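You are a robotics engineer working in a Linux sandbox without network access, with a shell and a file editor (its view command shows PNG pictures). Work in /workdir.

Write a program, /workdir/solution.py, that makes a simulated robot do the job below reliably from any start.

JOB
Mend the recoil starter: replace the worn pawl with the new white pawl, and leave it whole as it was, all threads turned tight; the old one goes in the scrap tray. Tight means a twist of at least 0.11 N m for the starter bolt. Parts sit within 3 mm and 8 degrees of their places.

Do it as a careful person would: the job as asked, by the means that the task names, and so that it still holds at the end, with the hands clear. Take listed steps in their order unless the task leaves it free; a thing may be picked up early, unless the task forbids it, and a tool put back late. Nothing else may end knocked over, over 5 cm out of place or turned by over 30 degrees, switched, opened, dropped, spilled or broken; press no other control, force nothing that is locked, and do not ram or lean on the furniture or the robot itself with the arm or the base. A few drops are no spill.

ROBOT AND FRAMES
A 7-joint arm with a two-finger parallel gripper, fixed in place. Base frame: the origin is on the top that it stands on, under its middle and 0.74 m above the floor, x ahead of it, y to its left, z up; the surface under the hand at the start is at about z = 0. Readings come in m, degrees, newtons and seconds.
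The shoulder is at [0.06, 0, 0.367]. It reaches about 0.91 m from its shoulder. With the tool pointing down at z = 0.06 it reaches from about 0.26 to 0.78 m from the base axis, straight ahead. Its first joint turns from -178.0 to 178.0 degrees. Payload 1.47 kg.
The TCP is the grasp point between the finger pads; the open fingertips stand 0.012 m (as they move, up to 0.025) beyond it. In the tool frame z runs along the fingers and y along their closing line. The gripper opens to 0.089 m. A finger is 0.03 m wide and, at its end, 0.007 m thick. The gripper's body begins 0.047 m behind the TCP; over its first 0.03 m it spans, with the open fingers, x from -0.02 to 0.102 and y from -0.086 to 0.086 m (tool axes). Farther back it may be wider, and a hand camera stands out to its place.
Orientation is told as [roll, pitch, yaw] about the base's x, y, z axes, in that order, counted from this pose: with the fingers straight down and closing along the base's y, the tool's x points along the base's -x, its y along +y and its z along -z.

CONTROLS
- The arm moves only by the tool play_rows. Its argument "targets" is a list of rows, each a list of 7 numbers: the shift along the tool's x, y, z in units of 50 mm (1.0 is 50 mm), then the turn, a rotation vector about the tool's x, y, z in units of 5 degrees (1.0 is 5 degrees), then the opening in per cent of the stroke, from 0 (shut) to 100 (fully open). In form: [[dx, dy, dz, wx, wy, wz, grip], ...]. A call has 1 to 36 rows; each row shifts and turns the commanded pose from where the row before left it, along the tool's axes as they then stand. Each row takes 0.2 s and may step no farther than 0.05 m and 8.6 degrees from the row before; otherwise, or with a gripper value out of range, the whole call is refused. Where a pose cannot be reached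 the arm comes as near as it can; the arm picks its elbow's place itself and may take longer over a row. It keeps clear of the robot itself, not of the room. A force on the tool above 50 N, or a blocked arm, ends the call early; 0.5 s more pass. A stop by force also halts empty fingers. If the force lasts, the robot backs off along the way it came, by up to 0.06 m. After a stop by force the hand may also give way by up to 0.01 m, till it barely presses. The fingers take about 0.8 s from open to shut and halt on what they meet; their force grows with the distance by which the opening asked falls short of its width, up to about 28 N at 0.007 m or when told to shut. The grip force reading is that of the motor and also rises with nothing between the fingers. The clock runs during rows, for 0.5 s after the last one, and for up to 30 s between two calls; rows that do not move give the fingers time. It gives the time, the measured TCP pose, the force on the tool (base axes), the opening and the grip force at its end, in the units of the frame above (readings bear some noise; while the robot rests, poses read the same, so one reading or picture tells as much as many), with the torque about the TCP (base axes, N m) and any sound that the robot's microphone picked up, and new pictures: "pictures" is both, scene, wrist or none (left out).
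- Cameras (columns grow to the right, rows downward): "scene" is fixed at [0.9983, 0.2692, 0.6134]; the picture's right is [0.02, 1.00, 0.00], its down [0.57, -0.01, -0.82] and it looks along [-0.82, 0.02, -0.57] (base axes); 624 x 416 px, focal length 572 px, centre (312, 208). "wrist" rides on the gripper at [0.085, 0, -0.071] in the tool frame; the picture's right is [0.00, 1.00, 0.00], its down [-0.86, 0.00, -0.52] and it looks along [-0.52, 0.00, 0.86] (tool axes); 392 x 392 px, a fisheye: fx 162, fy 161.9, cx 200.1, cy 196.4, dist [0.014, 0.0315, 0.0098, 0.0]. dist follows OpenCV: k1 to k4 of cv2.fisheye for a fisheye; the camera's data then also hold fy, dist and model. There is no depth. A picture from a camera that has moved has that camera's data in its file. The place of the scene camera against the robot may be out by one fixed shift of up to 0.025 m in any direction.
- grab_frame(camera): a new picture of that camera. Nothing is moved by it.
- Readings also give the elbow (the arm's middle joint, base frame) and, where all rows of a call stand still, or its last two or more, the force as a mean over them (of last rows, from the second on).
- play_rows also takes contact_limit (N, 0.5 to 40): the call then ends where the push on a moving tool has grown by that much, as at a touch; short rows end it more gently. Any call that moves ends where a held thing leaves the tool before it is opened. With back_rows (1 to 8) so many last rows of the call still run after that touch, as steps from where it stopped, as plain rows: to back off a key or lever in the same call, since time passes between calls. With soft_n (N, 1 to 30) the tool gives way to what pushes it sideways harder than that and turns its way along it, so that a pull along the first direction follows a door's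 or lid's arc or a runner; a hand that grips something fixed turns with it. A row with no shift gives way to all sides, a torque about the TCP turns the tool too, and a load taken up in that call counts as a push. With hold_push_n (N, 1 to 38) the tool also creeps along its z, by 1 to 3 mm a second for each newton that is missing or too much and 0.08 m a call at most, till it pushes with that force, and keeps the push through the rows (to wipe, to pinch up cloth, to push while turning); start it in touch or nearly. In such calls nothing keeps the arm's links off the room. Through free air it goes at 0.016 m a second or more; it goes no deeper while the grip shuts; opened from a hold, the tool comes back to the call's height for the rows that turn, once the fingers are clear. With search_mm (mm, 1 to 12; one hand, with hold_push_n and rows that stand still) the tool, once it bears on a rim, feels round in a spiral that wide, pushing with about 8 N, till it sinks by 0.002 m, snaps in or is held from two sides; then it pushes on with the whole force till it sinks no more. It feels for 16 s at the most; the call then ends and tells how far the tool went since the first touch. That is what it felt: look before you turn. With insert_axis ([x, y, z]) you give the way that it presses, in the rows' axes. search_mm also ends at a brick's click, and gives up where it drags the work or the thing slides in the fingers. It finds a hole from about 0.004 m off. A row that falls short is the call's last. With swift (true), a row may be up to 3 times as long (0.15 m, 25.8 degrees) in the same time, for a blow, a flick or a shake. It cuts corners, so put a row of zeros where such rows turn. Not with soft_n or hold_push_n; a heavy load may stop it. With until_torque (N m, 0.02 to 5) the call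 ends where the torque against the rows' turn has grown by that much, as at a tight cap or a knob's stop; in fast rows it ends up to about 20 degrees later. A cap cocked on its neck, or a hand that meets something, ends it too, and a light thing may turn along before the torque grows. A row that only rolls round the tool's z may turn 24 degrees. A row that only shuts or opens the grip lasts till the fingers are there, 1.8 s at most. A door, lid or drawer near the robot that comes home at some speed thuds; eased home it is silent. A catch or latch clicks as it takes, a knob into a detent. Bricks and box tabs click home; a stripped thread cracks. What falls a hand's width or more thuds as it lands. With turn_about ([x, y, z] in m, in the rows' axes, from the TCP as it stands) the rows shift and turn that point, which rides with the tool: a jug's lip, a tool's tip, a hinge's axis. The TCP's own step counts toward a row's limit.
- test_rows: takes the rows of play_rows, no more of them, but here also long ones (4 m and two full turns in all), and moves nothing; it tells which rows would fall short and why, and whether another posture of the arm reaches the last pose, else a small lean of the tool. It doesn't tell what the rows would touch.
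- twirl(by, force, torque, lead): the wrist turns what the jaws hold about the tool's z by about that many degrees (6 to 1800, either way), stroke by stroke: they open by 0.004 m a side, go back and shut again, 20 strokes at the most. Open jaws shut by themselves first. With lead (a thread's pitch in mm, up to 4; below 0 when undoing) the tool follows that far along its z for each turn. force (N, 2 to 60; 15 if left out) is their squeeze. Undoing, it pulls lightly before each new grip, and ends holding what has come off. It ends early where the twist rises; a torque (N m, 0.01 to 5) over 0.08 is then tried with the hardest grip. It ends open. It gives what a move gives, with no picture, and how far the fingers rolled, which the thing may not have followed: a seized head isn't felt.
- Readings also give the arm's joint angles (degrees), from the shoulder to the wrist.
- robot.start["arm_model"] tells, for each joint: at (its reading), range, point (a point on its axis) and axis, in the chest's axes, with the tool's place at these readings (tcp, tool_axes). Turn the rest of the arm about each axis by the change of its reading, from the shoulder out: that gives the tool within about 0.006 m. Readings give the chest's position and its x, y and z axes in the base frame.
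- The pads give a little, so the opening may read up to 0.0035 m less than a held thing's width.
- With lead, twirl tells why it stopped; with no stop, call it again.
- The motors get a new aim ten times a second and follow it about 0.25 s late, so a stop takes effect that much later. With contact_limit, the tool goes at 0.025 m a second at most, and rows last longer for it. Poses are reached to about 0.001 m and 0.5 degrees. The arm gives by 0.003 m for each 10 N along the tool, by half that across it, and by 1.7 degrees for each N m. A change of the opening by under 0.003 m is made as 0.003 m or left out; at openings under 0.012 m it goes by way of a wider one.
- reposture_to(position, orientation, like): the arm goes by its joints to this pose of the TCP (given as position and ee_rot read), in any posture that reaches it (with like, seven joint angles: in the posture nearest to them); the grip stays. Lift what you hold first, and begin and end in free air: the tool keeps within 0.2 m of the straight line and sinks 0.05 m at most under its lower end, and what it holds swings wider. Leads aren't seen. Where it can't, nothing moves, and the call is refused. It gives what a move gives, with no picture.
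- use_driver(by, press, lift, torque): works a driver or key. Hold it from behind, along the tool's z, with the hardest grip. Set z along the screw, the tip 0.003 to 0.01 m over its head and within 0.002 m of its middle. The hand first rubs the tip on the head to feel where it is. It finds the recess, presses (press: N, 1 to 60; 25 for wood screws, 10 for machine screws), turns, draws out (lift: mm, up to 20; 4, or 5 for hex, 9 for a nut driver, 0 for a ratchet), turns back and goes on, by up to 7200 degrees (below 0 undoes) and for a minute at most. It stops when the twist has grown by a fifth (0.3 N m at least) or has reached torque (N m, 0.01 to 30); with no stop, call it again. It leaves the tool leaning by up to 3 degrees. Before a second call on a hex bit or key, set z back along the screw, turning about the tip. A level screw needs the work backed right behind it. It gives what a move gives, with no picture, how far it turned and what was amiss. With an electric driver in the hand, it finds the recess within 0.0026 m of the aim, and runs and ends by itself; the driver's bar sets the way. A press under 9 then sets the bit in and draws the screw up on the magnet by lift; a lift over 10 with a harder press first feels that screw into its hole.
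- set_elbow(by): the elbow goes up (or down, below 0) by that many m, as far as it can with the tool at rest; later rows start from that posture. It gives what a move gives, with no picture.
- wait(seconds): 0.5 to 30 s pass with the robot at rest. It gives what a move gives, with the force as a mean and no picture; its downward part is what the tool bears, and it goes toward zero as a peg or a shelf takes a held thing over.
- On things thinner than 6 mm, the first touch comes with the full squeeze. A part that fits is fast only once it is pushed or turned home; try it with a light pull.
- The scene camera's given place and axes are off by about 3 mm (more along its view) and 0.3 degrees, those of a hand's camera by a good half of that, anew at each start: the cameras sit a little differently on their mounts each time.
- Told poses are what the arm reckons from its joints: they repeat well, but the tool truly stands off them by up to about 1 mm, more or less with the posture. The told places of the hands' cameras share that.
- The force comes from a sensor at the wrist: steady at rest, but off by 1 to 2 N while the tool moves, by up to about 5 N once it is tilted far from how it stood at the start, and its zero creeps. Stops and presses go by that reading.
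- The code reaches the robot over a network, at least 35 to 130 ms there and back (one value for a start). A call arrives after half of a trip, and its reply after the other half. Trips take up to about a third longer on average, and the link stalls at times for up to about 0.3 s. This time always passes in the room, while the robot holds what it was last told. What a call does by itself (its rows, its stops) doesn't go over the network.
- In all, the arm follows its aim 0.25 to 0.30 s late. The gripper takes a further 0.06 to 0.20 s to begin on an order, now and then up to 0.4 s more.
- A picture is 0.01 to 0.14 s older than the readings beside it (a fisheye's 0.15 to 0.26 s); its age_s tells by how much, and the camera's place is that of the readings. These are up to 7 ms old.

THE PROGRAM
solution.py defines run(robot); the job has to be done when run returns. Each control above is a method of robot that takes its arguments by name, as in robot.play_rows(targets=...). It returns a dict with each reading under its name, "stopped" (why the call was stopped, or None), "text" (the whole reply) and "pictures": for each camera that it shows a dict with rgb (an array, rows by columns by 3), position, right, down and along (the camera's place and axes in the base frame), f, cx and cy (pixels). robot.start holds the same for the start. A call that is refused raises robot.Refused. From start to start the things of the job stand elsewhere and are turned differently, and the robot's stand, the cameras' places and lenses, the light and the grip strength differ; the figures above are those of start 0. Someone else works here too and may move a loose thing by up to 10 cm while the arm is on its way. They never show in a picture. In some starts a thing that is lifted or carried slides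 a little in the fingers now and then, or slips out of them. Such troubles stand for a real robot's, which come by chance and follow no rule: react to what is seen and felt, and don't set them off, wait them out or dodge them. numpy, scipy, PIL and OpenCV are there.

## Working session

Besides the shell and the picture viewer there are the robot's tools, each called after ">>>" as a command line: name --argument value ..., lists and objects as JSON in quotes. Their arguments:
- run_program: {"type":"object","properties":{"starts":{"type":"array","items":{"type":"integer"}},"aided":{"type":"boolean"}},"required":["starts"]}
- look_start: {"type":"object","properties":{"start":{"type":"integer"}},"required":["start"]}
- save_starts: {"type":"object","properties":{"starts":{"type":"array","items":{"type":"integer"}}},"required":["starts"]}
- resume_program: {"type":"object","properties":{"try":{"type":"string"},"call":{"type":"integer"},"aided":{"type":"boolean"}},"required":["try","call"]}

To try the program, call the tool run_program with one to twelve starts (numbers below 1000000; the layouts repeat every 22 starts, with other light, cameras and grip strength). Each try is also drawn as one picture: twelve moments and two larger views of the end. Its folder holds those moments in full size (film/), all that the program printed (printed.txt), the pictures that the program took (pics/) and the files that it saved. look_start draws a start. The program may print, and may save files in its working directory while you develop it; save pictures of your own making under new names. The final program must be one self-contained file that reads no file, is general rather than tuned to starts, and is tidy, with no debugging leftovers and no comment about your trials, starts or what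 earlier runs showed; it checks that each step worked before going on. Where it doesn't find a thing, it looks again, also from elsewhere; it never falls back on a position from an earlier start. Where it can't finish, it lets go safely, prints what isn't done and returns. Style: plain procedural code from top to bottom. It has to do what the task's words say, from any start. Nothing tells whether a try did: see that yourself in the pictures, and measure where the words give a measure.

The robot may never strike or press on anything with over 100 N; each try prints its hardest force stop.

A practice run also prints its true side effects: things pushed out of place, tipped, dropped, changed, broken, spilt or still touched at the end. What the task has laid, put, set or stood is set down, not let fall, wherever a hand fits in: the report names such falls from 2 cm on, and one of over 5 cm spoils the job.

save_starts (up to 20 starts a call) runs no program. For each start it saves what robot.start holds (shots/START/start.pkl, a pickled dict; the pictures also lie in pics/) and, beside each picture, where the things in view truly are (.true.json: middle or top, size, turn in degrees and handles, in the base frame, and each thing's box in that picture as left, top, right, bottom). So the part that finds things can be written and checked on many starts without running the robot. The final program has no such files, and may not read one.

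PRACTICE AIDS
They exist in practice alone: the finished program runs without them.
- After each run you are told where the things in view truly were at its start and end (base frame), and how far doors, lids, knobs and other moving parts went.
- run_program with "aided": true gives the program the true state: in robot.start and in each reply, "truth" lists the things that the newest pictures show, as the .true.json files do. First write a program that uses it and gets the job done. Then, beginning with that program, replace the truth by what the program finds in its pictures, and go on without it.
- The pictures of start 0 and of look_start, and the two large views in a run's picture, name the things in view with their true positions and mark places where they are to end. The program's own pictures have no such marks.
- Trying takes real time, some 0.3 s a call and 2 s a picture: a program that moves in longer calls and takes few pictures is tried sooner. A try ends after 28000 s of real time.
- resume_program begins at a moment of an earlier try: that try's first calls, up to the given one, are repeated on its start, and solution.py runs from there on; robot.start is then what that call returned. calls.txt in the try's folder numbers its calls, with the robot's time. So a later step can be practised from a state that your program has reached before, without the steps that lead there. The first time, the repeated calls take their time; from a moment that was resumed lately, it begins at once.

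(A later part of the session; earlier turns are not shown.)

View /tmp/a.png

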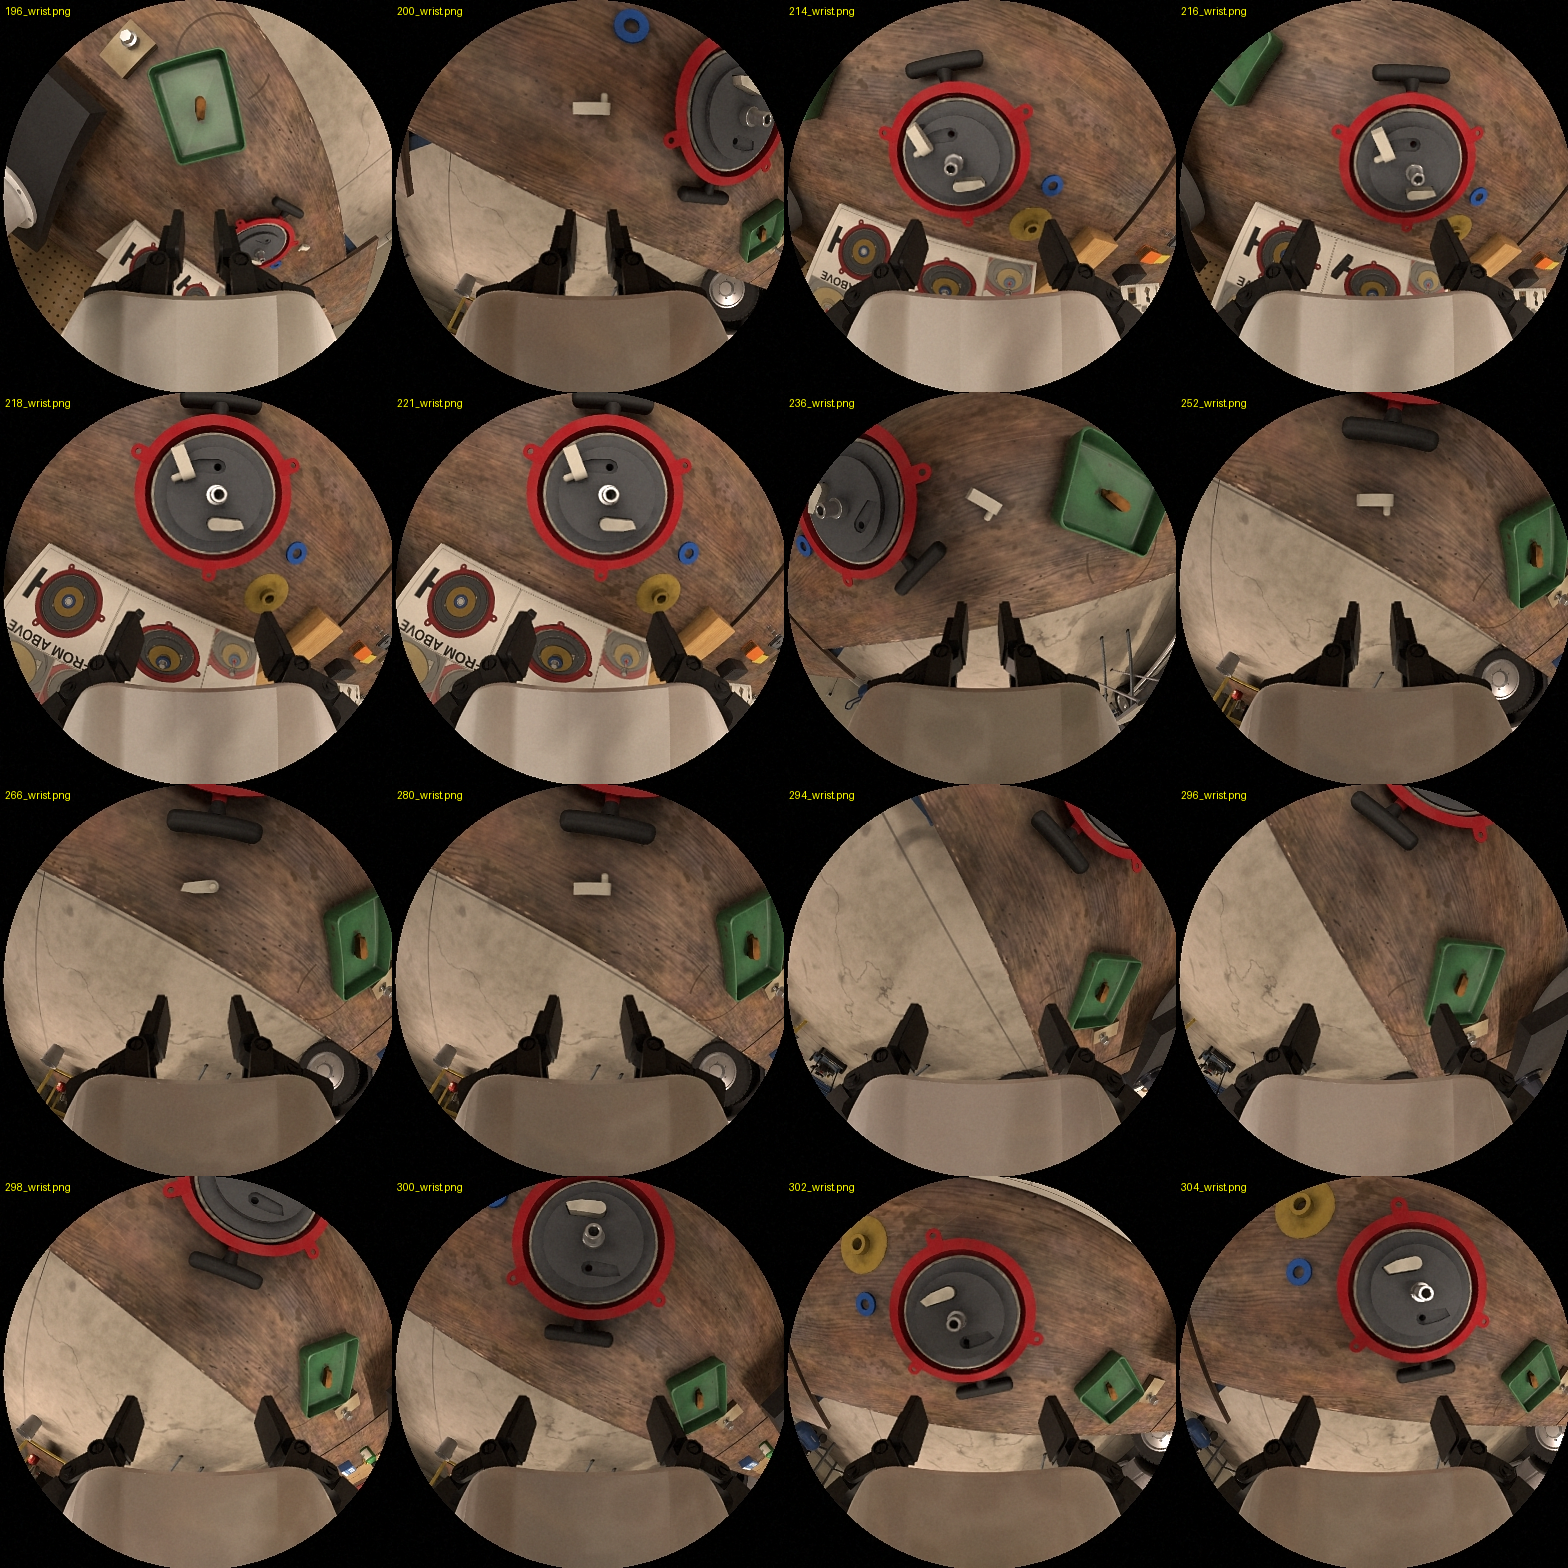

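```bash
cd /workdir && cat src/p3*.py
```

```text
# ---------------------------------------------------------------- keeping clear

def edge_points(corners, spacing):
    """Points along the top outline of a convex piece."""
    hull = cv2.convexHull(np.float32(corners[:, :2]))[:, 0]
    hull = np.vstack([hull, hull[:1]])
    way = np.r_[0, np.cumsum(np.linalg.norm(np.diff(hull, axis=0), axis=1))]
    at = np.linspace(0, way[-1], int(way[-1] / spacing) + 4)
    return np.c_[np.interp(at, way, hull[:, 0]), np.interp(at, way, hull[:, 1]), np.full(len(at), corners[:, 2].max())]


def seat(job, name):
    """The pose of a part in its place on the starter.  The worn pawl's side is 0 or 180 degrees from the handle."""
    starter = job["things"]["starter"]
    if name in SEATS:
        return raised(starter, SEATS[name])
    reel = starter + [0, 0, 0, job["side"] + 180 * (name == "good pawl"), 0]
    return np.r_[placed(reel, [PEG_OUT, -PEG_END[1], REEL_TOP + PAWL_THICK / 2]), reel[3:]]


def obstacles(job, without=()):
    """Points on all that the hand must not touch."""
    extras = {"starter": [box(0.013, 0.042, 0.03) + [HANDLE_OUT, 0, 0]] + [disc(*ring) for ring in RINGS],
              "block": [box(0.013, 0.016, BLOCK_TOP)], "plate": [disc(0.025, 0.003), disc(HUB_WIDTH / 2, 0.013)]}
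    points, things = [job["fixed"]], dict(job["things"])
    things.update({name: seat(job, name) for name in job["seated"] if "starter" in things})
    for name, pose in things.items():
        if name not in without:
            points += [edge_points(placed(pose, piece), 0.006) for piece in shape_of(name)[0] + extras.get(name, [])]
    return np.vstack(points)


def clearance(job, poses, width, without=()):
    """For each pose, how far the hand and its load are from anything else."""
    tip, half = tip_reach(width), width / 2
    boxes = [((-FINGER_HALF, 0, tip - 0.02), (FINGER_HALF, half + 0.008, tip)),
             ((-FINGER_HALF, 0, tip - 0.05), (FINGER_HALF, half + 0.018, tip - 0.016)),
             ((-0.02, 0, -0.05), (0.02, half + 0.042, tip - 0.04)),
             ((-0.025, 0, -0.1), (0.03, 0.086, -0.047)),
             ((0, 0, -0.15), (0.105, 0.035, -0.047)),
             ((-0.045, 0, -0.3), (0.05, 0.06, -0.09))]
    if job["held"]:
        load = np.vstack(shape_of(job["held"][0])[0]) @ job["held"][2].T + job["held"][1]
        load[:, 1] = abs(load[:, 1])
        boxes.append((load.min(0) * [1, 0, 1], load.max(0)))
    low, high = np.array(boxes).transpose(1, 0, 2)
    points, gaps = obstacles(job, without), []
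    for pose in np.atleast_2d(poses):
        axes = hand_axes(*pose[3:])
        own = (points - pose[:3]) @ axes
        own[:, 1] = abs(own[:, 1])
        own = own[(abs(own[:, 0]) < 0.16) & (own[:, 1] < 0.14), None]
        outside = np.maximum(low - own, own - high)
        gap = np.linalg.norm(np.maximum(outside, 0), axis=-1) + np.minimum(outside.max(-1), 0)
        gap[:, 3:6] -= 0.008
        bench = pose[2] + np.minimum(low[3:6] * axes[2], high[3:6] * axes[2]).sum(1).min()
        gaps.append(min(gap.min(initial=0.05), bench - 0.006))
    return np.array(gaps)


def easiest(job, plans, width, without=(), extra=0.0):
    """Index of the plan (one pose or several) that is best in reach and clearest.  The elbow needs room to wander."""
    plans = np.array(plans).reshape(len(plans), -1, 5)
    _, cost, wrists, elbows = postures(job, plans.reshape(-1, 5))
    cost = (cost.reshape(plans.shape[:2]) + 100 * np.maximum(behind(job, plans), 0)).sum(1) + extra
    best, least = None, np.inf
    for index in np.argsort(cost):
        if cost[index] >= least:
            break
        wrist, elbow = (np.linalg.norm(joints.reshape(len(plans), -1, 1, 3)[index] - job["fixed"], axis=-1).min()
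                        for joints in (wrists, elbows))
        gap = min(clearance(job, plans[index], np.broadcast_to(width, len(plans))[index], without).min(), wrist - 0.08)
        total = (cost[index] + 6 * max(1 - gap / 0.012, 0) ** 2 + 8000 * max(0.0015 - gap, 0)
                 + 20 * max(0.14 - wrist, 0) + 60 * max(0.27 - elbow, 0))
        if total < least:
            best, least = index, total
    if best is None:
        raise Trouble("a place is out of reach")
    return best


def eased(pose):
    """The pose, drawn back from the near or the far end of the arm's reach."""
    return pose + np.r_[(np.clip(stretch(pose), 0.24, 0.68) - stretch(pose)) * toward(bearing(pose)), 0, 0]


def righted(pose):
    """Where a leaning hand can come upright."""
    return eased(pose) * [1, 1, 1, 1, 0] if abs(pose[4]) > 3 else pose


def cross(job, pose):
    """Up, across at the lowest clear height, and down to the pose.  The hand goes across upright if it can.

    With its wrist straight the arm may stray from its way, so it then rises higher.
    """
    start, ways = pose_now(job), []
    unsteady = abs(job["reply"]["joint angles"][5]) < 8 and np.linalg.norm(pose[:2] - start[:2]) > 0.06
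    for z in np.arange(np.clip(max(start[2], pose[2]), 0.13 if unsteady else 0.04, 0.16), 0.37, 0.01):
        way = [np.r_[end[:2], max(z, end[2]), end[3:]] for end in (start, righted(start), righted(pose), pose)]
        wanted = np.isfinite(postures(job, way[1:3])[1]) & (abs(wrap(pose[3] - start[3])) > 15)
        way = [station for station, kept in zip(way, (True, *wanted, True)) if kept]
        path = [step for a, b in zip(way, way[1:]) for step in leg(job, a, b, 0.02, 8)]
        ways.append((clearance(job, path, job["width"]).min(), way))
        if ways[-1][0] > 0.01:
            break
    way = [start] + max(ways, key=lambda way: way[0])[1]
    way.append(np.r_[pose[:2], np.clip(OVER_ALL, pose[2], way[-1][2]), pose[3:]])
    corners = [b for a, b in zip(way, way[1:]) if abs(b - a).max() > 0.001 for _ in range(2)]
    stopped = go(job, *corners, way[-1], rest=1)
    if not stopped and way[-1][2] > pose[2]:
        stopped = go(job, pose, step=WARY, contact_limit=8)
    if stopped:
        raise Trouble("the arm was stopped on its way: " + stopped)
    square_up(job)
    job["no force"] = job["no force"] + job["force"]
    if np.linalg.norm(job["place"] - pose[:3]) > 0.004:
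        raise Trouble("a place is out of reach")


def unwind(job, pose):
    """Joints one and three may wind up against each other.  Undo that near a pose, the upper arm nearly upright."""
    way, facing = bearing(pose), np.clip(wrap(pose[3] - bearing(pose)), -90, 90)
    poses = np.array([np.r_[at_height(SHOULDER + out * toward(way + aside), 0.18), way + aside + facing, 0]
                      for aside in (0, -20, 20, -40, 40) for out in np.arange(0.3, 0.5, 0.01)])
    angles = np.nan_to_num(postures(job, poses)[0])
    extra = (abs(angles[:, 1] - 4) / 4 + abs(angles[:, 2]) / 30 + abs(wrap(bearing(poses) - way)) / 40
             + 200 * (0.05 - clearance(job, poses, STROKE)))
    best = easiest(job, poses, STROKE, extra=extra)
    try:
        cross(job, poses[best])
    except Trouble:
        if job["place"][2] < 0.13:
            raise
    reposture(job, poses[best], angles[best])


def travel(job, pose):
    """Go to a pose.

    Unwind the arm first if it needs that, and again if it winds up on the way; with a load, only where it is folded.
    """
    def wound_up():
        angles = job["reply"]["joint angles"]
        return abs(angles[2]) > 80 and "bench" in job and (angles[3] > 165 or not job["held"])

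    if wound_up():
        unwind(job, pose)
    cross(job, pose)
    if wound_up():
        unwind(job, pose)
        cross(job, pose)


def free_places(job, radius, spacing):
    """Places on the bare bench with that much room around them."""
    room = ndimage.distance_transform_edt(job["bare"]) * MAP_CELL
    stride = round(spacing / MAP_CELL)
    places = job["grid"][::stride, ::stride][room[::stride, ::stride] > radius]
    gaps = np.linalg.norm(places[:, None, :2] - obstacles(job)[:, :2], axis=-1).min(1)
    return places[gaps > radius]


def edge_risk(job, places):
    """How much less a place is liked because a part dropped there might go over the edge of the bench."""
    return 50 * np.maximum(0.13 - on_grid(job["grid"], job["inland"], places), 0)


def stances(place, leans=(0,)):
    """Headings all round, with leans, for working at a place."""
    return [(bearing(place) + heading, lean) for lean in leans for heading in range(-150, 151, 15)]


# ---------------------------------------------------------------- looking

def viewpoint(job, place, heading=None, height=0.17):
    """The pose of the hand that holds the camera straight above a place."""
    heading = pose_now(job)[3] - bearing(job["aim"]) + bearing(place) if heading is None else heading
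    poses = np.array([pose_for(at_height(place, height + more), CAMERA, *stance)
                      for more in (0, 0.04, 0.1) for stance in stances(place, (0, -15, -30, 15))])
    extra = abs(wrap(poses[:, 3] - heading)) / 120 + abs(poses[:, 4]) / 25 + 20 * poses[:, 2]
    return poses[easiest(job, poses, job["width"], extra=extra)]


def look_down_on(job, place, heading=None, height=0.17):
    travel(job, viewpoint(job, place, heading, height))
    return hand_picture(job)


def in_reach(job, place):
    """Whether a place is on the bench and the hand camera can get above it."""
    try:
        return on_grid(job["grid"], job["bench"], place)[0] and clearance(job, viewpoint(job, place), job["width"])[0] > 0.005
    except Trouble:
        return False


def other_part(job, name, pose):
    """Whether a small part that might be taken for this one is known to be there."""
    others = [seat(job, other) for other in job["seated"] if "pawl" in other and other != name]
    others += [place for other, place in job["things"].items() if other in LYING and other != name]
    return name in LYING and any(np.linalg.norm(pose[:2] - other[:2]) < 0.014 for other in others)


def on_bench(job, name, found):
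    """The marks that lie on the bench and not within another thing."""
    def possible(pose):
        around = pose[:3] + disc(abs(shape_of(name)[0][0][:, :2]).max() + 0.03, 0)
        taken = any(cv2.pointPolygonTest(cv2.convexHull(np.float32(placed(place, shape_of(other)[0][0])[:, :2])),
                                         tuple(pose[:2]), True) > -0.002
                    for other, place in job["things"].items() if other in ("starter", "tray", "block") and other != name)
        bench = on_grid(job["grid"], job["bench"], np.vstack([pose[:3], around]))
        return bench[0] and bench.mean() > 0.3 and not taken and not other_part(job, name, pose)
    return [mark for mark in found if possible(mark[1])]


def recognise(job, name, pictures, middle, half):
    """The pose of a thing on the bench near `middle`, or None."""
    found = on_bench(job, name, marks(pictures, name, middle, half, LYING.get(name, 0)))
    pose, share = best_fit(pictures, name, [mark for mark in found[:4] if mark[0] > SURE[name][0]])
    return pose if share > SURE[name][1] else None


def look_for(job, name, lead, heading):
    """Look down on the place of a lead, then on the thing itself if it lies off to one side.  Gives its pose or None."""
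    pose = None
    for _ in range(3):
        picture = look_down_on(job, lead, heading, {"starter": 0.21, "tray": 0.24}.get(name, 0.17))
        pose = recognise(job, name, [picture], lead, 0.14)
        if pose is None:
            break
        job["things"][name] = pose
        if np.linalg.norm(pose[:2] - lead[:2]) < 0.02:
            break
        lead = pose
    return pose


def find(job, name, heading=None, look=look_for):
    """Look at a thing from above: where it last was, else wherever something like it shows."""
    leads = [job["things"][name]] if name in job["things"] else []
    for aside in (0, 60, -60, None):
        for index, lead in enumerate(leads):
            if all(np.linalg.norm(lead[:2] - other[:2]) > 0.04 for other in leads[:index]) and in_reach(job, lead):
                pose = look(job, name, lead, heading)
                if pose is not None:
                    return pose
        if aside is None:
            raise Trouble(f"the {name} is not to be seen")
        views = job["survey"]
        if leads or aside:
            views = [high_pictures(job, facing)[0] for facing in aside + wound(job) * np.array([45, -45])]
            heading = bearing(job["middle"]) - 1.5 * aside
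        found = [on_bench(job, name, marks(pictures, name, job["middle"], 0.55, LYING.get(name, 0)))[:2]
                 for pictures in (views, [scene_picture(job)])]
        leads = [pose for _, pose in sorted(found[0] + found[1], key=lambda mark: -mark[0])]


def hover(job, name, pose_by):
    """Go to a pose that hangs on where a thing is, and look again from there.  Gives the thing's pose."""
    for doubt in (0.95, 0.8, 0.65, 0.5):
        old = job["things"][name]
        travel(job, pose_by())
        picture = hand_picture(job)
        guess = np.r_[old[:3], starter_turn([picture], old), 0] if name == "starter" else old
        pose, share = fit_shape([picture], name, guess, FREE[name] + (2,) * (name == "starter"))
        seen = share > doubt * SURE[name][1]
        pose = pose if seen else find(job, name)
        pose[3] = old[3] + wrap(pose[3] - old[3], 180 if name == "block" and job["bolt stands"] else ALIKE[name])
        job["things"][name] = pose
        if seen and np.linalg.norm(pose[:2] - old[:2]) < 0.004:
            return pose
    raise Trouble(f"the {name} is not where it seems to be")


def look_around(job, name, spot, heading=None):
    """The pose of a part near a spot, at any height and however tipped, from three views; or None."""
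    for _ in range(3):
        job["view turn"] += 40
        places = [spot[:3] + 0.045 * toward(job["view turn"] + angle) for angle in (0, 120, 240)]
        pictures = [look_down_on(job, place, heading, 0.2) for place in places if in_reach(job, place)]
        pose, share = spot_fallen(job, name, pictures, spot) if len(pictures) > 1 else (None, 0)
        if share < 0.62 * SURE[name][1]:
            break
        if np.linalg.norm(pose[:2] - spot[:2]) < 0.045 and share > job["strictness"] * SURE[name][1]:
            job["things"][name], job["strictness"] = pose, 0.8
            return pose
        spot = pose
    return None


def locate(job, name):
    """Find a part that got away: near where it was, on the starter, in the tray, farther around, or anywhere."""
    things = job["things"]
    last = job["last seen"][name] = things.pop(name, job["last seen"].get(name, things["starter"]))
    for spot in [last, things["starter"], things["tray"], *(last[:3] + 0.16 * toward(np.arange(0.0, 360.0, 60)))]:
        if look_around(job, name, spot) is not None:
            return things[name]
    try:
        return find(job, name, look=look_around)
    except Trouble:
        job["strictness"] -= 0.06
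        raise


def spot_fallen(job, name, pictures, middle):
    """The likeliest pose of a fallen part near `middle`, and its share."""
    found = [mark for z in np.arange(0, 0.07, 0.015) for mark in marks(pictures, name, middle, 0.13, z + LYING.get(name, 0))
             if on_grid(job["grid"], job["bench"], mark[1])[0] and not other_part(job, name, mark[1])]
    found.sort(key=lambda mark: -mark[0])
    found = [mark for index, mark in enumerate(found)
             if sum(np.linalg.norm(mark[1][:2] - other[1][:2]) < 0.015 for other in found[:index]) < 2]
    fits = [best_fit(pictures, name, [mark], fallen=True) for mark in found[:14]]
    fits = [(pose, share) for pose, share in fits if pose[2] > LYING.get(name, 0) - 0.004
            and not other_part(job, name, pose) and (name != "bolt" or 0 <= pose[4] < 125)]
    return max(fits, key=lambda fit: fit[1], default=(None, 0.0))


def high_pictures(job, facing, shifts=((0, 0),)):
    """Hand pictures from high above the work."""
    middle = job["middle"]
    place = SHOULDER + toward(bearing(middle)) * np.clip(stretch(middle), 0.35, 0.55)
    pictures = []
    for shift in shifts:
        travel(job, np.r_[place[:2] + shift, SURVEY_HEIGHT, bearing(middle) + facing, 0])
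        pictures.append(hand_picture(job))
    return pictures


def wound(job):
    """To which side the wrist is wound: 1 or -1."""
    return 1 if wrap(pose_now(job)[3] - bearing(job["aim"])) > 0 else -1


def first_look(job):
    """The rough middle of the work: between the starter and the tray."""
    go(job, np.r_[job["aim"][:2], max(job["aim"][2], SURVEY_HEIGHT), pose_now(job)[3], 0], rest=2)
    if abs(wrap(pose_now(job)[3] - bearing(job["aim"]))) > 150:
        spin(job, -70 * np.sign(job["reply"]["joint angles"][6]), pace=10.0)   # only the joint tells which way the wrist is wound
    square_up(job)
    for facing in (90, 0, -90, None):
        pictures = [scene_picture(job), hand_picture(job)]
        best = [max([mark for picture in pictures for mark in marks([picture], name, SHOULDER, 0.75)],
                    key=lambda mark: mark[0], default=(0, None)) for name in ("starter", "tray")]
        if best[0][0] > SURE["starter"][0]:
            near = best[1][0] > SURE["tray"][0] and np.linalg.norm(best[1][1][:2] - best[0][1][:2]) < 0.55
            return (best[0][1] + best[int(near)][1])[:3] / 2
        if facing is not None:
            travel(job, np.r_[job["aim"], bearing(job["aim"]) + facing, 0])
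    raise Trouble("the starter is not to be seen")


def learn_mount(job):
    """Learn how the hand camera truly sits, from four views of the starter that have to agree."""
    for _ in range(3):
        starter, views = job["things"]["starter"], []
        place = SHOULDER + toward(bearing(starter)) * max(stretch(starter), 0.24)
        side = wound(job)
        for facing, z in ((120, 0.15), (40, 0.1), (-40, 0.15), (-120, 0.1)):
            travel(job, np.r_[place[:2], z, bearing(starter) + side * facing, 0])
            views.append(hand_picture(job))
        starter = best_fit(views[-2:], "starter", marks(views[-2:], "starter", starter, 0.14)[:1])[0]
        if starter is None:
            break
        job["things"]["starter"] = starter
        starter, share = fit_shape(views, "starter", np.r_[starter, np.zeros(6)], (0, 1, 3, *range(5, 11)))
        if share > 0.7:
            job["things"]["starter"], job["mount"] = starter[:5], starter[5:]
            return
    raise Trouble("the views of the starter do not agree")


def survey(job):
    """Find the things, the free bench and the leaflet."""
    job["middle"] = first_look(job)
    pictures, high, side = [], np.zeros((0, 3)), wound(job)
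    for facing in (45, -45, -120, 120, 0):
        pictures += high_pictures(job, side * facing, ((0, 0), (0.05, 0), (0, 0.05)))
        high = np.vstack([high, high_points(pictures[-3:])])
        starter, share = best_fit(pictures[-1:], "starter", marks(pictures[-3:], "starter", job["middle"], 0.4)[:1])
        face, back = leaflet_face(high, starter) if share > 0.3 else ([], None)
        if facing != 45 and len(face) > 40:
            break
    if len(face) < 12:
        raise Trouble("the starter and its leaflet are not to be seen")
    job["grid"] = level_grid(at_height(job["middle"], 0), 0.65, MAP_CELL)
    job["bare"] = bare_bench(pictures, job["grid"], starter)
    board, job["leaflet"] = leaning_board(face, back, job["grid"], job["bare"])
    job["fixed"] = np.vstack([job["fixed"], board])
    top = cv2.fillConvexPoly(np.uint8(job["bare"]), cv2.convexHull(np.int32(np.argwhere(job["bare"].T))), 1) > 0
    depth = behind(job, job["grid"])
    stand = np.all((job["grid"] > STAND.min(0))[..., :2] & (job["grid"] < STAND.max(0))[..., :2], -1)
    likely = (top | ~mosaic(pictures, job["grid"])[1]) & (depth < 0)
    job["bench"] = (likely | ndimage.binary_fill_holes(job["bare"])) & (depth < BACK_LIMIT) & ~stand
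    job["inland"] = ndimage.distance_transform_edt(top) * MAP_CELL
    job["things"]["starter"] = starter
    learn_mount(job)
    job["survey"] = [remounted(picture, job["mount"]) for picture in pictures]
    for name in ("tray", "block"):
        pose = recognise(job, name, job["survey"], job["middle"], 0.55)
        job["things"][name] = find(job, name) if pose is None else pose
```

```bash
cd /workdir && cat src/p4*.py
```

```text
# ---------------------------------------------------------------- taking and putting

def low_grip(place, heading, lean, width):
    """The pose that shuts the fingers on something at `place`, their lowest corner at its height."""
    side = -1 if lean >= 0 else 1
    ahead = -side * np.interp(abs(lean), [0, 20, 45, 65], [-FINGER_HALF, -0.006, 0, 0.0035])
    return pose_for(place + ahead * toward(heading), [side * FINGER_HALF, 0, tip_reach(width)], heading, lean)


def lowest_tip(place, axes, width):
    """Height of the lowest corner of the fingers."""
    return place[2] + tip_reach(width) * axes[2, 2] - FINGER_HALF * abs(axes[2, 0])


def top_grip(name, pose, heading, lean=0.0):
    """The pose of the hand that holds the bolt, the washer or the plate along its axis."""
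    width, tips = GRIPS[name]
    return pose_for(pose[:3], [0, 0, tips + tip_reach(width)], heading, lean)


def come_down(job, name, grip):
    """Bring the open fingers down on both sides of a thing."""
    if np.linalg.norm(grip[:2] - job["aim"][:2]) > 0.001:
        go(job, np.r_[grip[:2], job["aim"][2], grip[3:]])
    if go(job, grip, step=WARY, contact_limit=4) and job["place"][2] > grip[2] + 0.002:
        raise Trouble(f"the fingers do not come down beside the {name}")


def shut_on(job, name, pose, width):
    """Shut the fingers, check that the thing is between them, and note how it sits in the hand.

    On the thin washer they go no farther than the full squeeze needs, so that they cannot snap shut over it.
    A standing bolt that feels as thin as its shank stands on its head.
    """
    set_opening(job, width - 0.008 if name == "washer" else 0)
    if width == BOLT_FLATS and abs(job["width"] - BOLT_THICK) < 0.002:
        pose = pose + [0, 0, 0, 0, 180]
    elif abs(job["width"] - width) > (0.009 if width == BOLT_FLATS else 0.0028):
        raise Trouble(f"the {name} is not in the fingers")
    point = (pose[:3] - job["place"]) @ job["axes"]
    point[1] *= abs(point[1]) > 0.003
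    job["things"].pop(name, None)
    job["seated"].discard(name)
    job["held"] = [name, point, job["axes"].T @ thing_axes(pose)]
    job["held width"] = job["width"]
    job["turned"][name] = job["turned"].get(name, 0) - pose_now(job)[3]


def take(job, name, pose, grip, width):
    """From just above: come down, shut and lift.  At the very bench, or beside the thin washer, touch ground first and ease off."""
    axes = hand_axes(*grip[3:])
    tips = lowest_tip(grip, axes, width)
    aloft = tips > 0.002
    if aloft and name != "washer":
        come_down(job, name, grip)
    else:
        met = go(job, raised(grip, -0.005), step=FEEL, contact_limit=3)
        ground = lowest_tip(job["place"], job["axes"], job["width"])
        if not (met or aloft) or ground > 0.003 + aloft * tips:
            raise Trouble(f"the fingers do not come down beside the {name}")
        pose = raised(pose, 0 if aloft else ground)
        go(job, raised(pose_now(job), 0.001 + (tip_reach(job["width"]) - tip_reach(width)) * axes[2, 2]))
    shut_on(job, name, pose, width)
    lift(job, 0.015)


def fetch(job, name, grip, width):
    """Go and take a loose thing."""
    set_opening(job, width + 0.012)
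    travel(job, raised(grip, 0.035))
    take(job, name, job["things"][name], grip, width)


def lift(job, height):
    """Raise the held thing.  A mere jolt is no reason to give up; a lasting pull is."""
    top = raised(pose_now(job), height)
    if go(job, top, step=0.005, contact_limit=5) and job["force"][2] > -3:
        go(job, top, step=FEEL)
    if job["force"][2] <= -3:
        raise Trouble(f"the {job['held'][0]} does not come away")


def carrying(job, place, heading, lean=0.0):
    """The pose that brings the held thing's origin to a place."""
    return pose_for(place[:3], job["held"][1], heading, lean)


def held_pose(job):
    _, point, axes = job["held"]
    axes = job["axes"] @ axes
    return np.r_[job["place"] + job["axes"] @ point, np.degrees(np.arctan2(-axes[0, 1], axes[1, 1])),
                 np.degrees(np.arctan2(axes[2, 0], axes[2, 2]))]


def upright_lean(job):
    """The lean of the hand at which the held thing stands upright."""
    axis = job["held"][2][:, 2]
    return np.degrees(np.arctan2(axis[0], -axis[2]))


def part_with(job):
    """Note where the held thing is left, and how far the hand has turned it in all."""
    name = job["held"][0]
    job["things"][name], job["held"] = held_pose(job), None
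    job["turned"][name] += pose_now(job)[3]


def let_go(job, rise=0.025, spare=0.012):
    """Open a little and rise."""
    part_with(job)
    set_opening(job, job["width"] + spare)
    go(job, raised(pose_now(job), rise), step=0.01)


def set_down(job, pose):
    """Lower the held thing till it touches, about at that pose of the hand, and let it go."""
    travel(job, raised(pose, 0.02 - min(lowest_tip(pose, hand_axes(*pose[3:]), job["width"]), 0)))
    if not feel_down(job, 0.04):
        raise Trouble(f"nothing bears the {job['held'][0]}")
    let_go(job)


def park(job):
    """Set the held thing down on free bench near the starter."""
    name, starter, lean = job["held"][0], job["things"]["starter"], upright_lean(job)
    if name in LYING:
        lean = LOW_LEAN if name == "bolt" and abs(wrap(lean, 180)) < 50 else 0
    elif name == "washer":
        lean = np.clip(wrap(lean, 180), -30, 45)
    radius = max(abs(np.vstack(shape_of(name)[0])).max(), 0.02)
    places = [place for place in free_places(job, radius + 0.016, 0.016)
              if np.linalg.norm(place - job["stations"][-1][0]) > radius + 0.07]
    if not places:
        raise Trouble(f"there is no room for the {name}")
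    poses = np.array([carrying(job, at_height(place, LYING.get(name, 0)), bearing(place) + facing, lean)
                      for place in places for facing in (0, -90, 90)])
    extra = (5 * np.linalg.norm(poses[:, :2] - starter[:2], axis=1) + 0.3 * edge_risk(job, poses)
             + 10 * np.maximum(stretch(poses) - 0.6, 0))
    set_down(job, poses[easiest(job, poses, job["width"] + 0.03, extra=extra)])
    job["things"][name][2] = LYING.get(name, 0)


def fit_in(job, mouth, depth):
    """Lower the held thing by `depth` from the pose `mouth` into its place; peck round about while it stands on the rim."""
    for count in range(36):
        offset = 0.00036 * np.sqrt(count) * toward(180 + 137.5 * count) * [1 + count / 36, 1, 0]
        above = raised(mouth, 0.004) + np.r_[turn("z", mouth[3]) @ offset, 0, 0]
        if count:
            above[2] = max(above[2], job["place"][2] + 0.002)
            go(job, np.r_[job["aim"][:2], above[2:]], above, step=0.005, rest=1)
        else:
            go(job, np.r_[above[:2], job["aim"][2], above[3:]], above, step=WARY, contact_limit=4)
        feel_down(job, job["aim"][2] - mouth[2] + depth + 0.003)
        if job["place"][2] < mouth[2] - min(0.6 * depth, depth - 0.0027):
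            return
    raise Trouble(f"the {job['held'][0]} does not go into its place")


# ---------------------------------------------------------------- parts that lie about

def pinches(place, headings, width, dislike):
    """Grips at a place, also leaning or with the fingers' edges: (pose of the hand, width, how much less it is liked)."""
    ways = [(lean, 0) for lean in (0, -15, 15, -28, 28, 40)] + [(0, shift) for shift in (-0.012, -0.006, 0.006, 0.012)]
    return [(low_grip(place + shift * toward(heading), heading, lean, width), width, dislike + abs(lean) / 30 + 100 * abs(shift))
            for lean, shift in ways for heading in headings]


def pawl_grips(pawl, length):
    """Ways to take a lying pawl from above: by its ends, by its sides or by its peg."""
    peg_up, foot = pawl[4] == 180, pawl[:3] - (LYING["pawl"] - 0.002 * (pawl[2] > 0.009)) * UP
    ends = pinches(foot, pawl[3] + np.array([0, 180]), length, 2.0)
    sides = pinches(foot + (-0.004 if peg_up else 0.009) * toward(pawl[3] + 90), pawl[3] + np.array([90, 270]), PAWL_WIDTH, 0.0)
    peg = pinches(placed(pawl, PEG_END * [1, 1, 0.5]), pawl[3] + np.arange(0, 360, 30), 2 * PEG_RADIUS, 1.5)
    return ends + (sides + peg if peg_up else sides[:2])


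def bolt_grips(bolt):
    """Ways to take a lying bolt from above: by its head, its shank, its flange or its ends."""
    holds = [(0.005, -FINGER_HALF, BOLT_FLATS, 0.0), (-0.004, FINGER_HALF, BOLT_THICK, 3.0), (0.001, 0, BOLT_FLANGE, 4.0)]
    across = [(low_grip(placed(bolt, along * UP) - 0.005 * UP + shift * toward(bolt[3]), bolt[3] + facing, 0, width), width,
               dislike + 3 * (facing == 0 and bolt[4] > 88))
              for along, shift, width, dislike in holds for facing in (0, 180)]
    middle = placed(bolt, (BOLT_HEAD - BOLT_SHANK) / 2 * UP) - 0.005 * UP
    return across + pinches(middle, bolt[3] + np.array([90, 270]), BOLT_HEAD + BOLT_SHANK + 0.001, 3.0)


def washer_grips(washer):
    """Ways to take a washer across its level diameter.

    A leaning hand gets the corners of its fingers into a narrow place; their very edges will do for a washer that stands on end.
    """
    middle, tilt, grips = placed(washer, WASHER_THICK / 2 * UP), abs(wrap(washer[4], 180)), []
    ways = [(lean, 0) for lean in (0, 15, 28, 40)] + [(0, shift) for shift in (0.007, 0.011, 0.014)]
    for lean, shift in ways + [(-lean, -shift) for lean, shift in ways[1:]]:
        foot = at_height(middle, max(middle[2] - WASHER_THICK / 2 - 0.00006 * abs(lean), 0))
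        dislike = abs(lean) / 40 + (shift / 0.007) ** 2 * (2.5 - tilt / 45)
        grips += [(low_grip(foot + shift * toward(washer[3] + facing), washer[3] + facing, lean, WASHER_WIDTH), WASHER_WIDTH,
                   dislike + tilt * abs(np.sin(np.radians(facing))) / 4) for facing in range(0, 360, 15)]
    return grips


def loose_grips(name, pose):
    """Ways to take a loose part from above: (pose of the hand, width, how much less it is liked)."""
    if "pawl" in name:
        return pawl_grips(pose, WORN_LENGTH if name == "worn pawl" else PAWL_LENGTH)
    if name == "washer":
        return washer_grips(pose)
    if name == "bolt" and not upright(pose):
        return bolt_grips(pose)
    ways = [(pose[3] + facing, share * pose[4] * np.cos(np.radians(facing)),
             abs(pose[4]) * (abs(np.sin(np.radians(facing))) / 2 + (1 - share) / 5))
            for facing in range(0, 360, 15) for share in (1, 0.5)]
    width, tips = GRIPS[name]
    along = [(top_grip(name, pose[:3] + shift * hand_axes(heading, lean)[:, 0], heading, lean), width, dislike + 400 * abs(shift))
             for heading, lean, dislike in ways for shift in (0, -0.006, 0.006, -0.012, 0.012)]
    return along + pinches(pose[:3] + tips * UP, bearing(pose) + np.array([0, -30, 30]), width, 5 + abs(pose[4]))


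def pick_up(job, name, ends_of=lambda grip: [(grip, 0.0)]):
    """Take a loose part with the clearest grip; one that has failed is liked less.

    `ends_of` lists the poses in which a grip may end, and how much less each is liked.  Gives the best of them.
    """
    ways = [(grip, end, width, dislike + more)
            for grip, width, dislike in loose_grips(name, job["things"][name]) for end, more in ends_of(grip)]
    grips, ends, widths, extra = (np.array(column) for column in zip(*ways))
    for tried in job["tried"]:
        extra += 8 * (np.linalg.norm((grips - tried)[:, :3], axis=1) < 0.005) * (abs(wrap(grips[:, 3] - tried[3], 180)) < 20)
    best = easiest(job, raised(np.stack([grips, ends], 1), 0.003), widths + 0.012, (name,), extra)
    job["tried"].append(grips[best])
    fetch(job, name, grips[best], widths[best])
    job["tried"].pop()
    return ends[best]


def draw_clear(job, name):
    """Set the shut fingertips lightly on a part that they cannot get around, and draw it to where there is room."""
    pose, others = job["things"][name], obstacles(job, (name,))
    top = at_height(pose, placed(pose, np.vstack(shape_of(name)[0]))[:, 2].max())
    plans, extra = [], []
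    for way in toward(np.arange(0.0, 360.0, 20)):
        room = sum(min(np.linalg.norm((others - top - out * way)[:, :2], axis=1).min(), 0.04) for out in (0.01, 0.02, 0.04))
        for stance in stances(top, (0, -20, 20)):
            for out in (0, 0.007):
                plans.append([low_grip(top + (out + more) * way, *stance, 0) for more in (0, 0.04)])
                extra.append(abs(stance[1]) / 10 + 150 * out - 100 * room)
    start, end = plans[easiest(job, raised(np.array(plans), 0.003), 0, (name,), np.array(extra))]
    job["tried"].append(start)
    set_opening(job, 0)
    travel(job, raised(start, 0.035))
    if not feel_down(job, 0.045):
        raise Trouble(f"the {name} is not under the fingers")
    bear_down(job, 4)
    go(job, pose_now(job) + end - start, step=WARY, contact_limit=8)
    go(job, raised(pose_now(job), 0.04), step=0.01)


def choose_station(job, name):
    """A free place for a lying part, and a heading along which the hand can lie low behind it.

    Each use makes a station a little less liked, so that the tries do not all fail at the same one.
    """
    def dislike(place, heading):
        return (edge_risk(job, place)[0] + 2 * np.linalg.norm(place[:2] - things["starter"][:2])
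                + 0.6 * sum(np.linalg.norm(place - used) < 0.05 for used, _ in job["stations"])
                - 3 * at_station(things[name], place, heading))

    things = job["things"]
    bolt = disc(BOLT_FLANGE / 2, 0.04, at=placed(things["block"], BLOCK_HOLE))
    planned = dict(job, fixed=np.vstack([job["fixed"], bolt]), things={key: things[key] for key in things if key != name})
    options = [(place, heading) for place in free_places(planned, 0.04, 0.024) if 0.28 < stretch(place) < 0.66
               for side in (-1, 1) for heading in bearing(place) + side * np.arange(45, 136, 15)
               if behind(job, place - 0.35 * toward(heading)) < -0.05]
    if not options:
        raise Trouble(f"there is no room to turn the {name} over")
    plans = [[low_grip(place + shift * toward(heading), heading, lean, PAWL_LENGTH)
              for shift, lean in ((-0.012, LOW_LEAN), (0.012, 0))] for place, heading in options]
    job["stations"].append(options[easiest(planned, plans, PAWL_LENGTH + 0.04, extra=[dislike(*option) for option in options])])


def at_station(pose, place, heading):
    return np.linalg.norm(pose[:2] - place[:2]) < 0.018 and abs(wrap(pose[3] - heading)) < 12


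def flat_grip(pawl):
    """The grip on a lying pawl with the hand lying low: by its middle to roll it, or by its top to fit it."""
    return low_grip(at_height(pawl, 0) - PAWL_THICK / 2 * (pawl[4] == 90) * toward(pawl[3]), pawl[3], LOW_LEAN, PAWL_LENGTH)


def bring_to_station(job, name, tip=0.0):
    """Lay a part down at the station, turned its way as far as the arm can, and tipped by that much."""
    def ends_of(grip):
        point, more = (pose[:3] - grip[:3]) @ hand_axes(*grip[3:]), tip * np.cos(np.radians(grip[3] - pose[3]))
        return [(pose_for(place, point, grip[3] + heading - pose[3] + off, grip[4] + lean), abs(off) / 6 + 4 * (lean != more))
                for off in (0, -60, 60, -120, 120) for lean in {more, 0}]

    pose, place, heading = job["things"][name], at_height(job["stations"][-1][0], LYING[name]), job["stations"][-1][1]
    end = pick_up(job, name, ends_of)
    set_down(job, carrying(job, place, *end[3:]))


def lay_pawl_ready(job):
    """Get the new pawl to lie where the hand can take it with the peg pointing ahead."""
    for count in range(9):
        pose = find(job, "pawl", job["things"]["pawl"][3] if "pawl" in job["things"] else None)
        if count == 0:
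            choose_station(job, "pawl")
        place, heading = job["stations"][-1]
        if not at_station(pose, place, heading):
            bring_to_station(job, "pawl")
        elif pose[4] != 90:
            fetch(job, "pawl", flat_grip(pose), PAWL_LENGTH)
            set_down(job, carrying(job, at_height(place, 0.008), heading))
        else:
            return
    raise Trouble("the pawl does not come to lie right")


def retake_bolt(job):
    """Take a fallen bolt by its head; one that lies is first brought to where the hand can get behind it."""
    for _ in range(5):
        pose = job["things"]["bolt"]
        if upright(pose):
            return pick_up(job, "bolt")
        choose_station(job, "bolt")
        if at_station(pose, *job["stations"][-1]) and pose[4] < 88:
            pose[2], pose[4] = LYING["bolt"], BOLT_LIES
            return fetch(job, "bolt", top_grip("bolt", pose, pose[3], LOW_LEAN), BOLT_FLATS)
        bring_to_station(job, "bolt", BOLT_LIES - pose[4])
        locate(job, "bolt")
    raise Trouble("the bolt does not come to lie right")


def in_seat(job, name, pose):
    """Whether a part sits in its place; a pawl may yet be swung about its peg."""
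    point = PEG_END if "pawl" in name else np.zeros(3)
    off = placed(pose, point) - placed(seat(job, name), point)
    play_room = THREAD + 0.004 if name == "bolt" else 0.003
    return np.hypot(*off[:2]) < 0.0028 and -0.004 < off[2] < play_room and abs(wrap(pose[4])) < 6


def in_tray(job, pose):
    tray = job["things"]["tray"]
    return np.all(abs((pose[:3] - tray[:3]) @ thing_axes(tray)) < [0.065, 0.045, 0.022])
```

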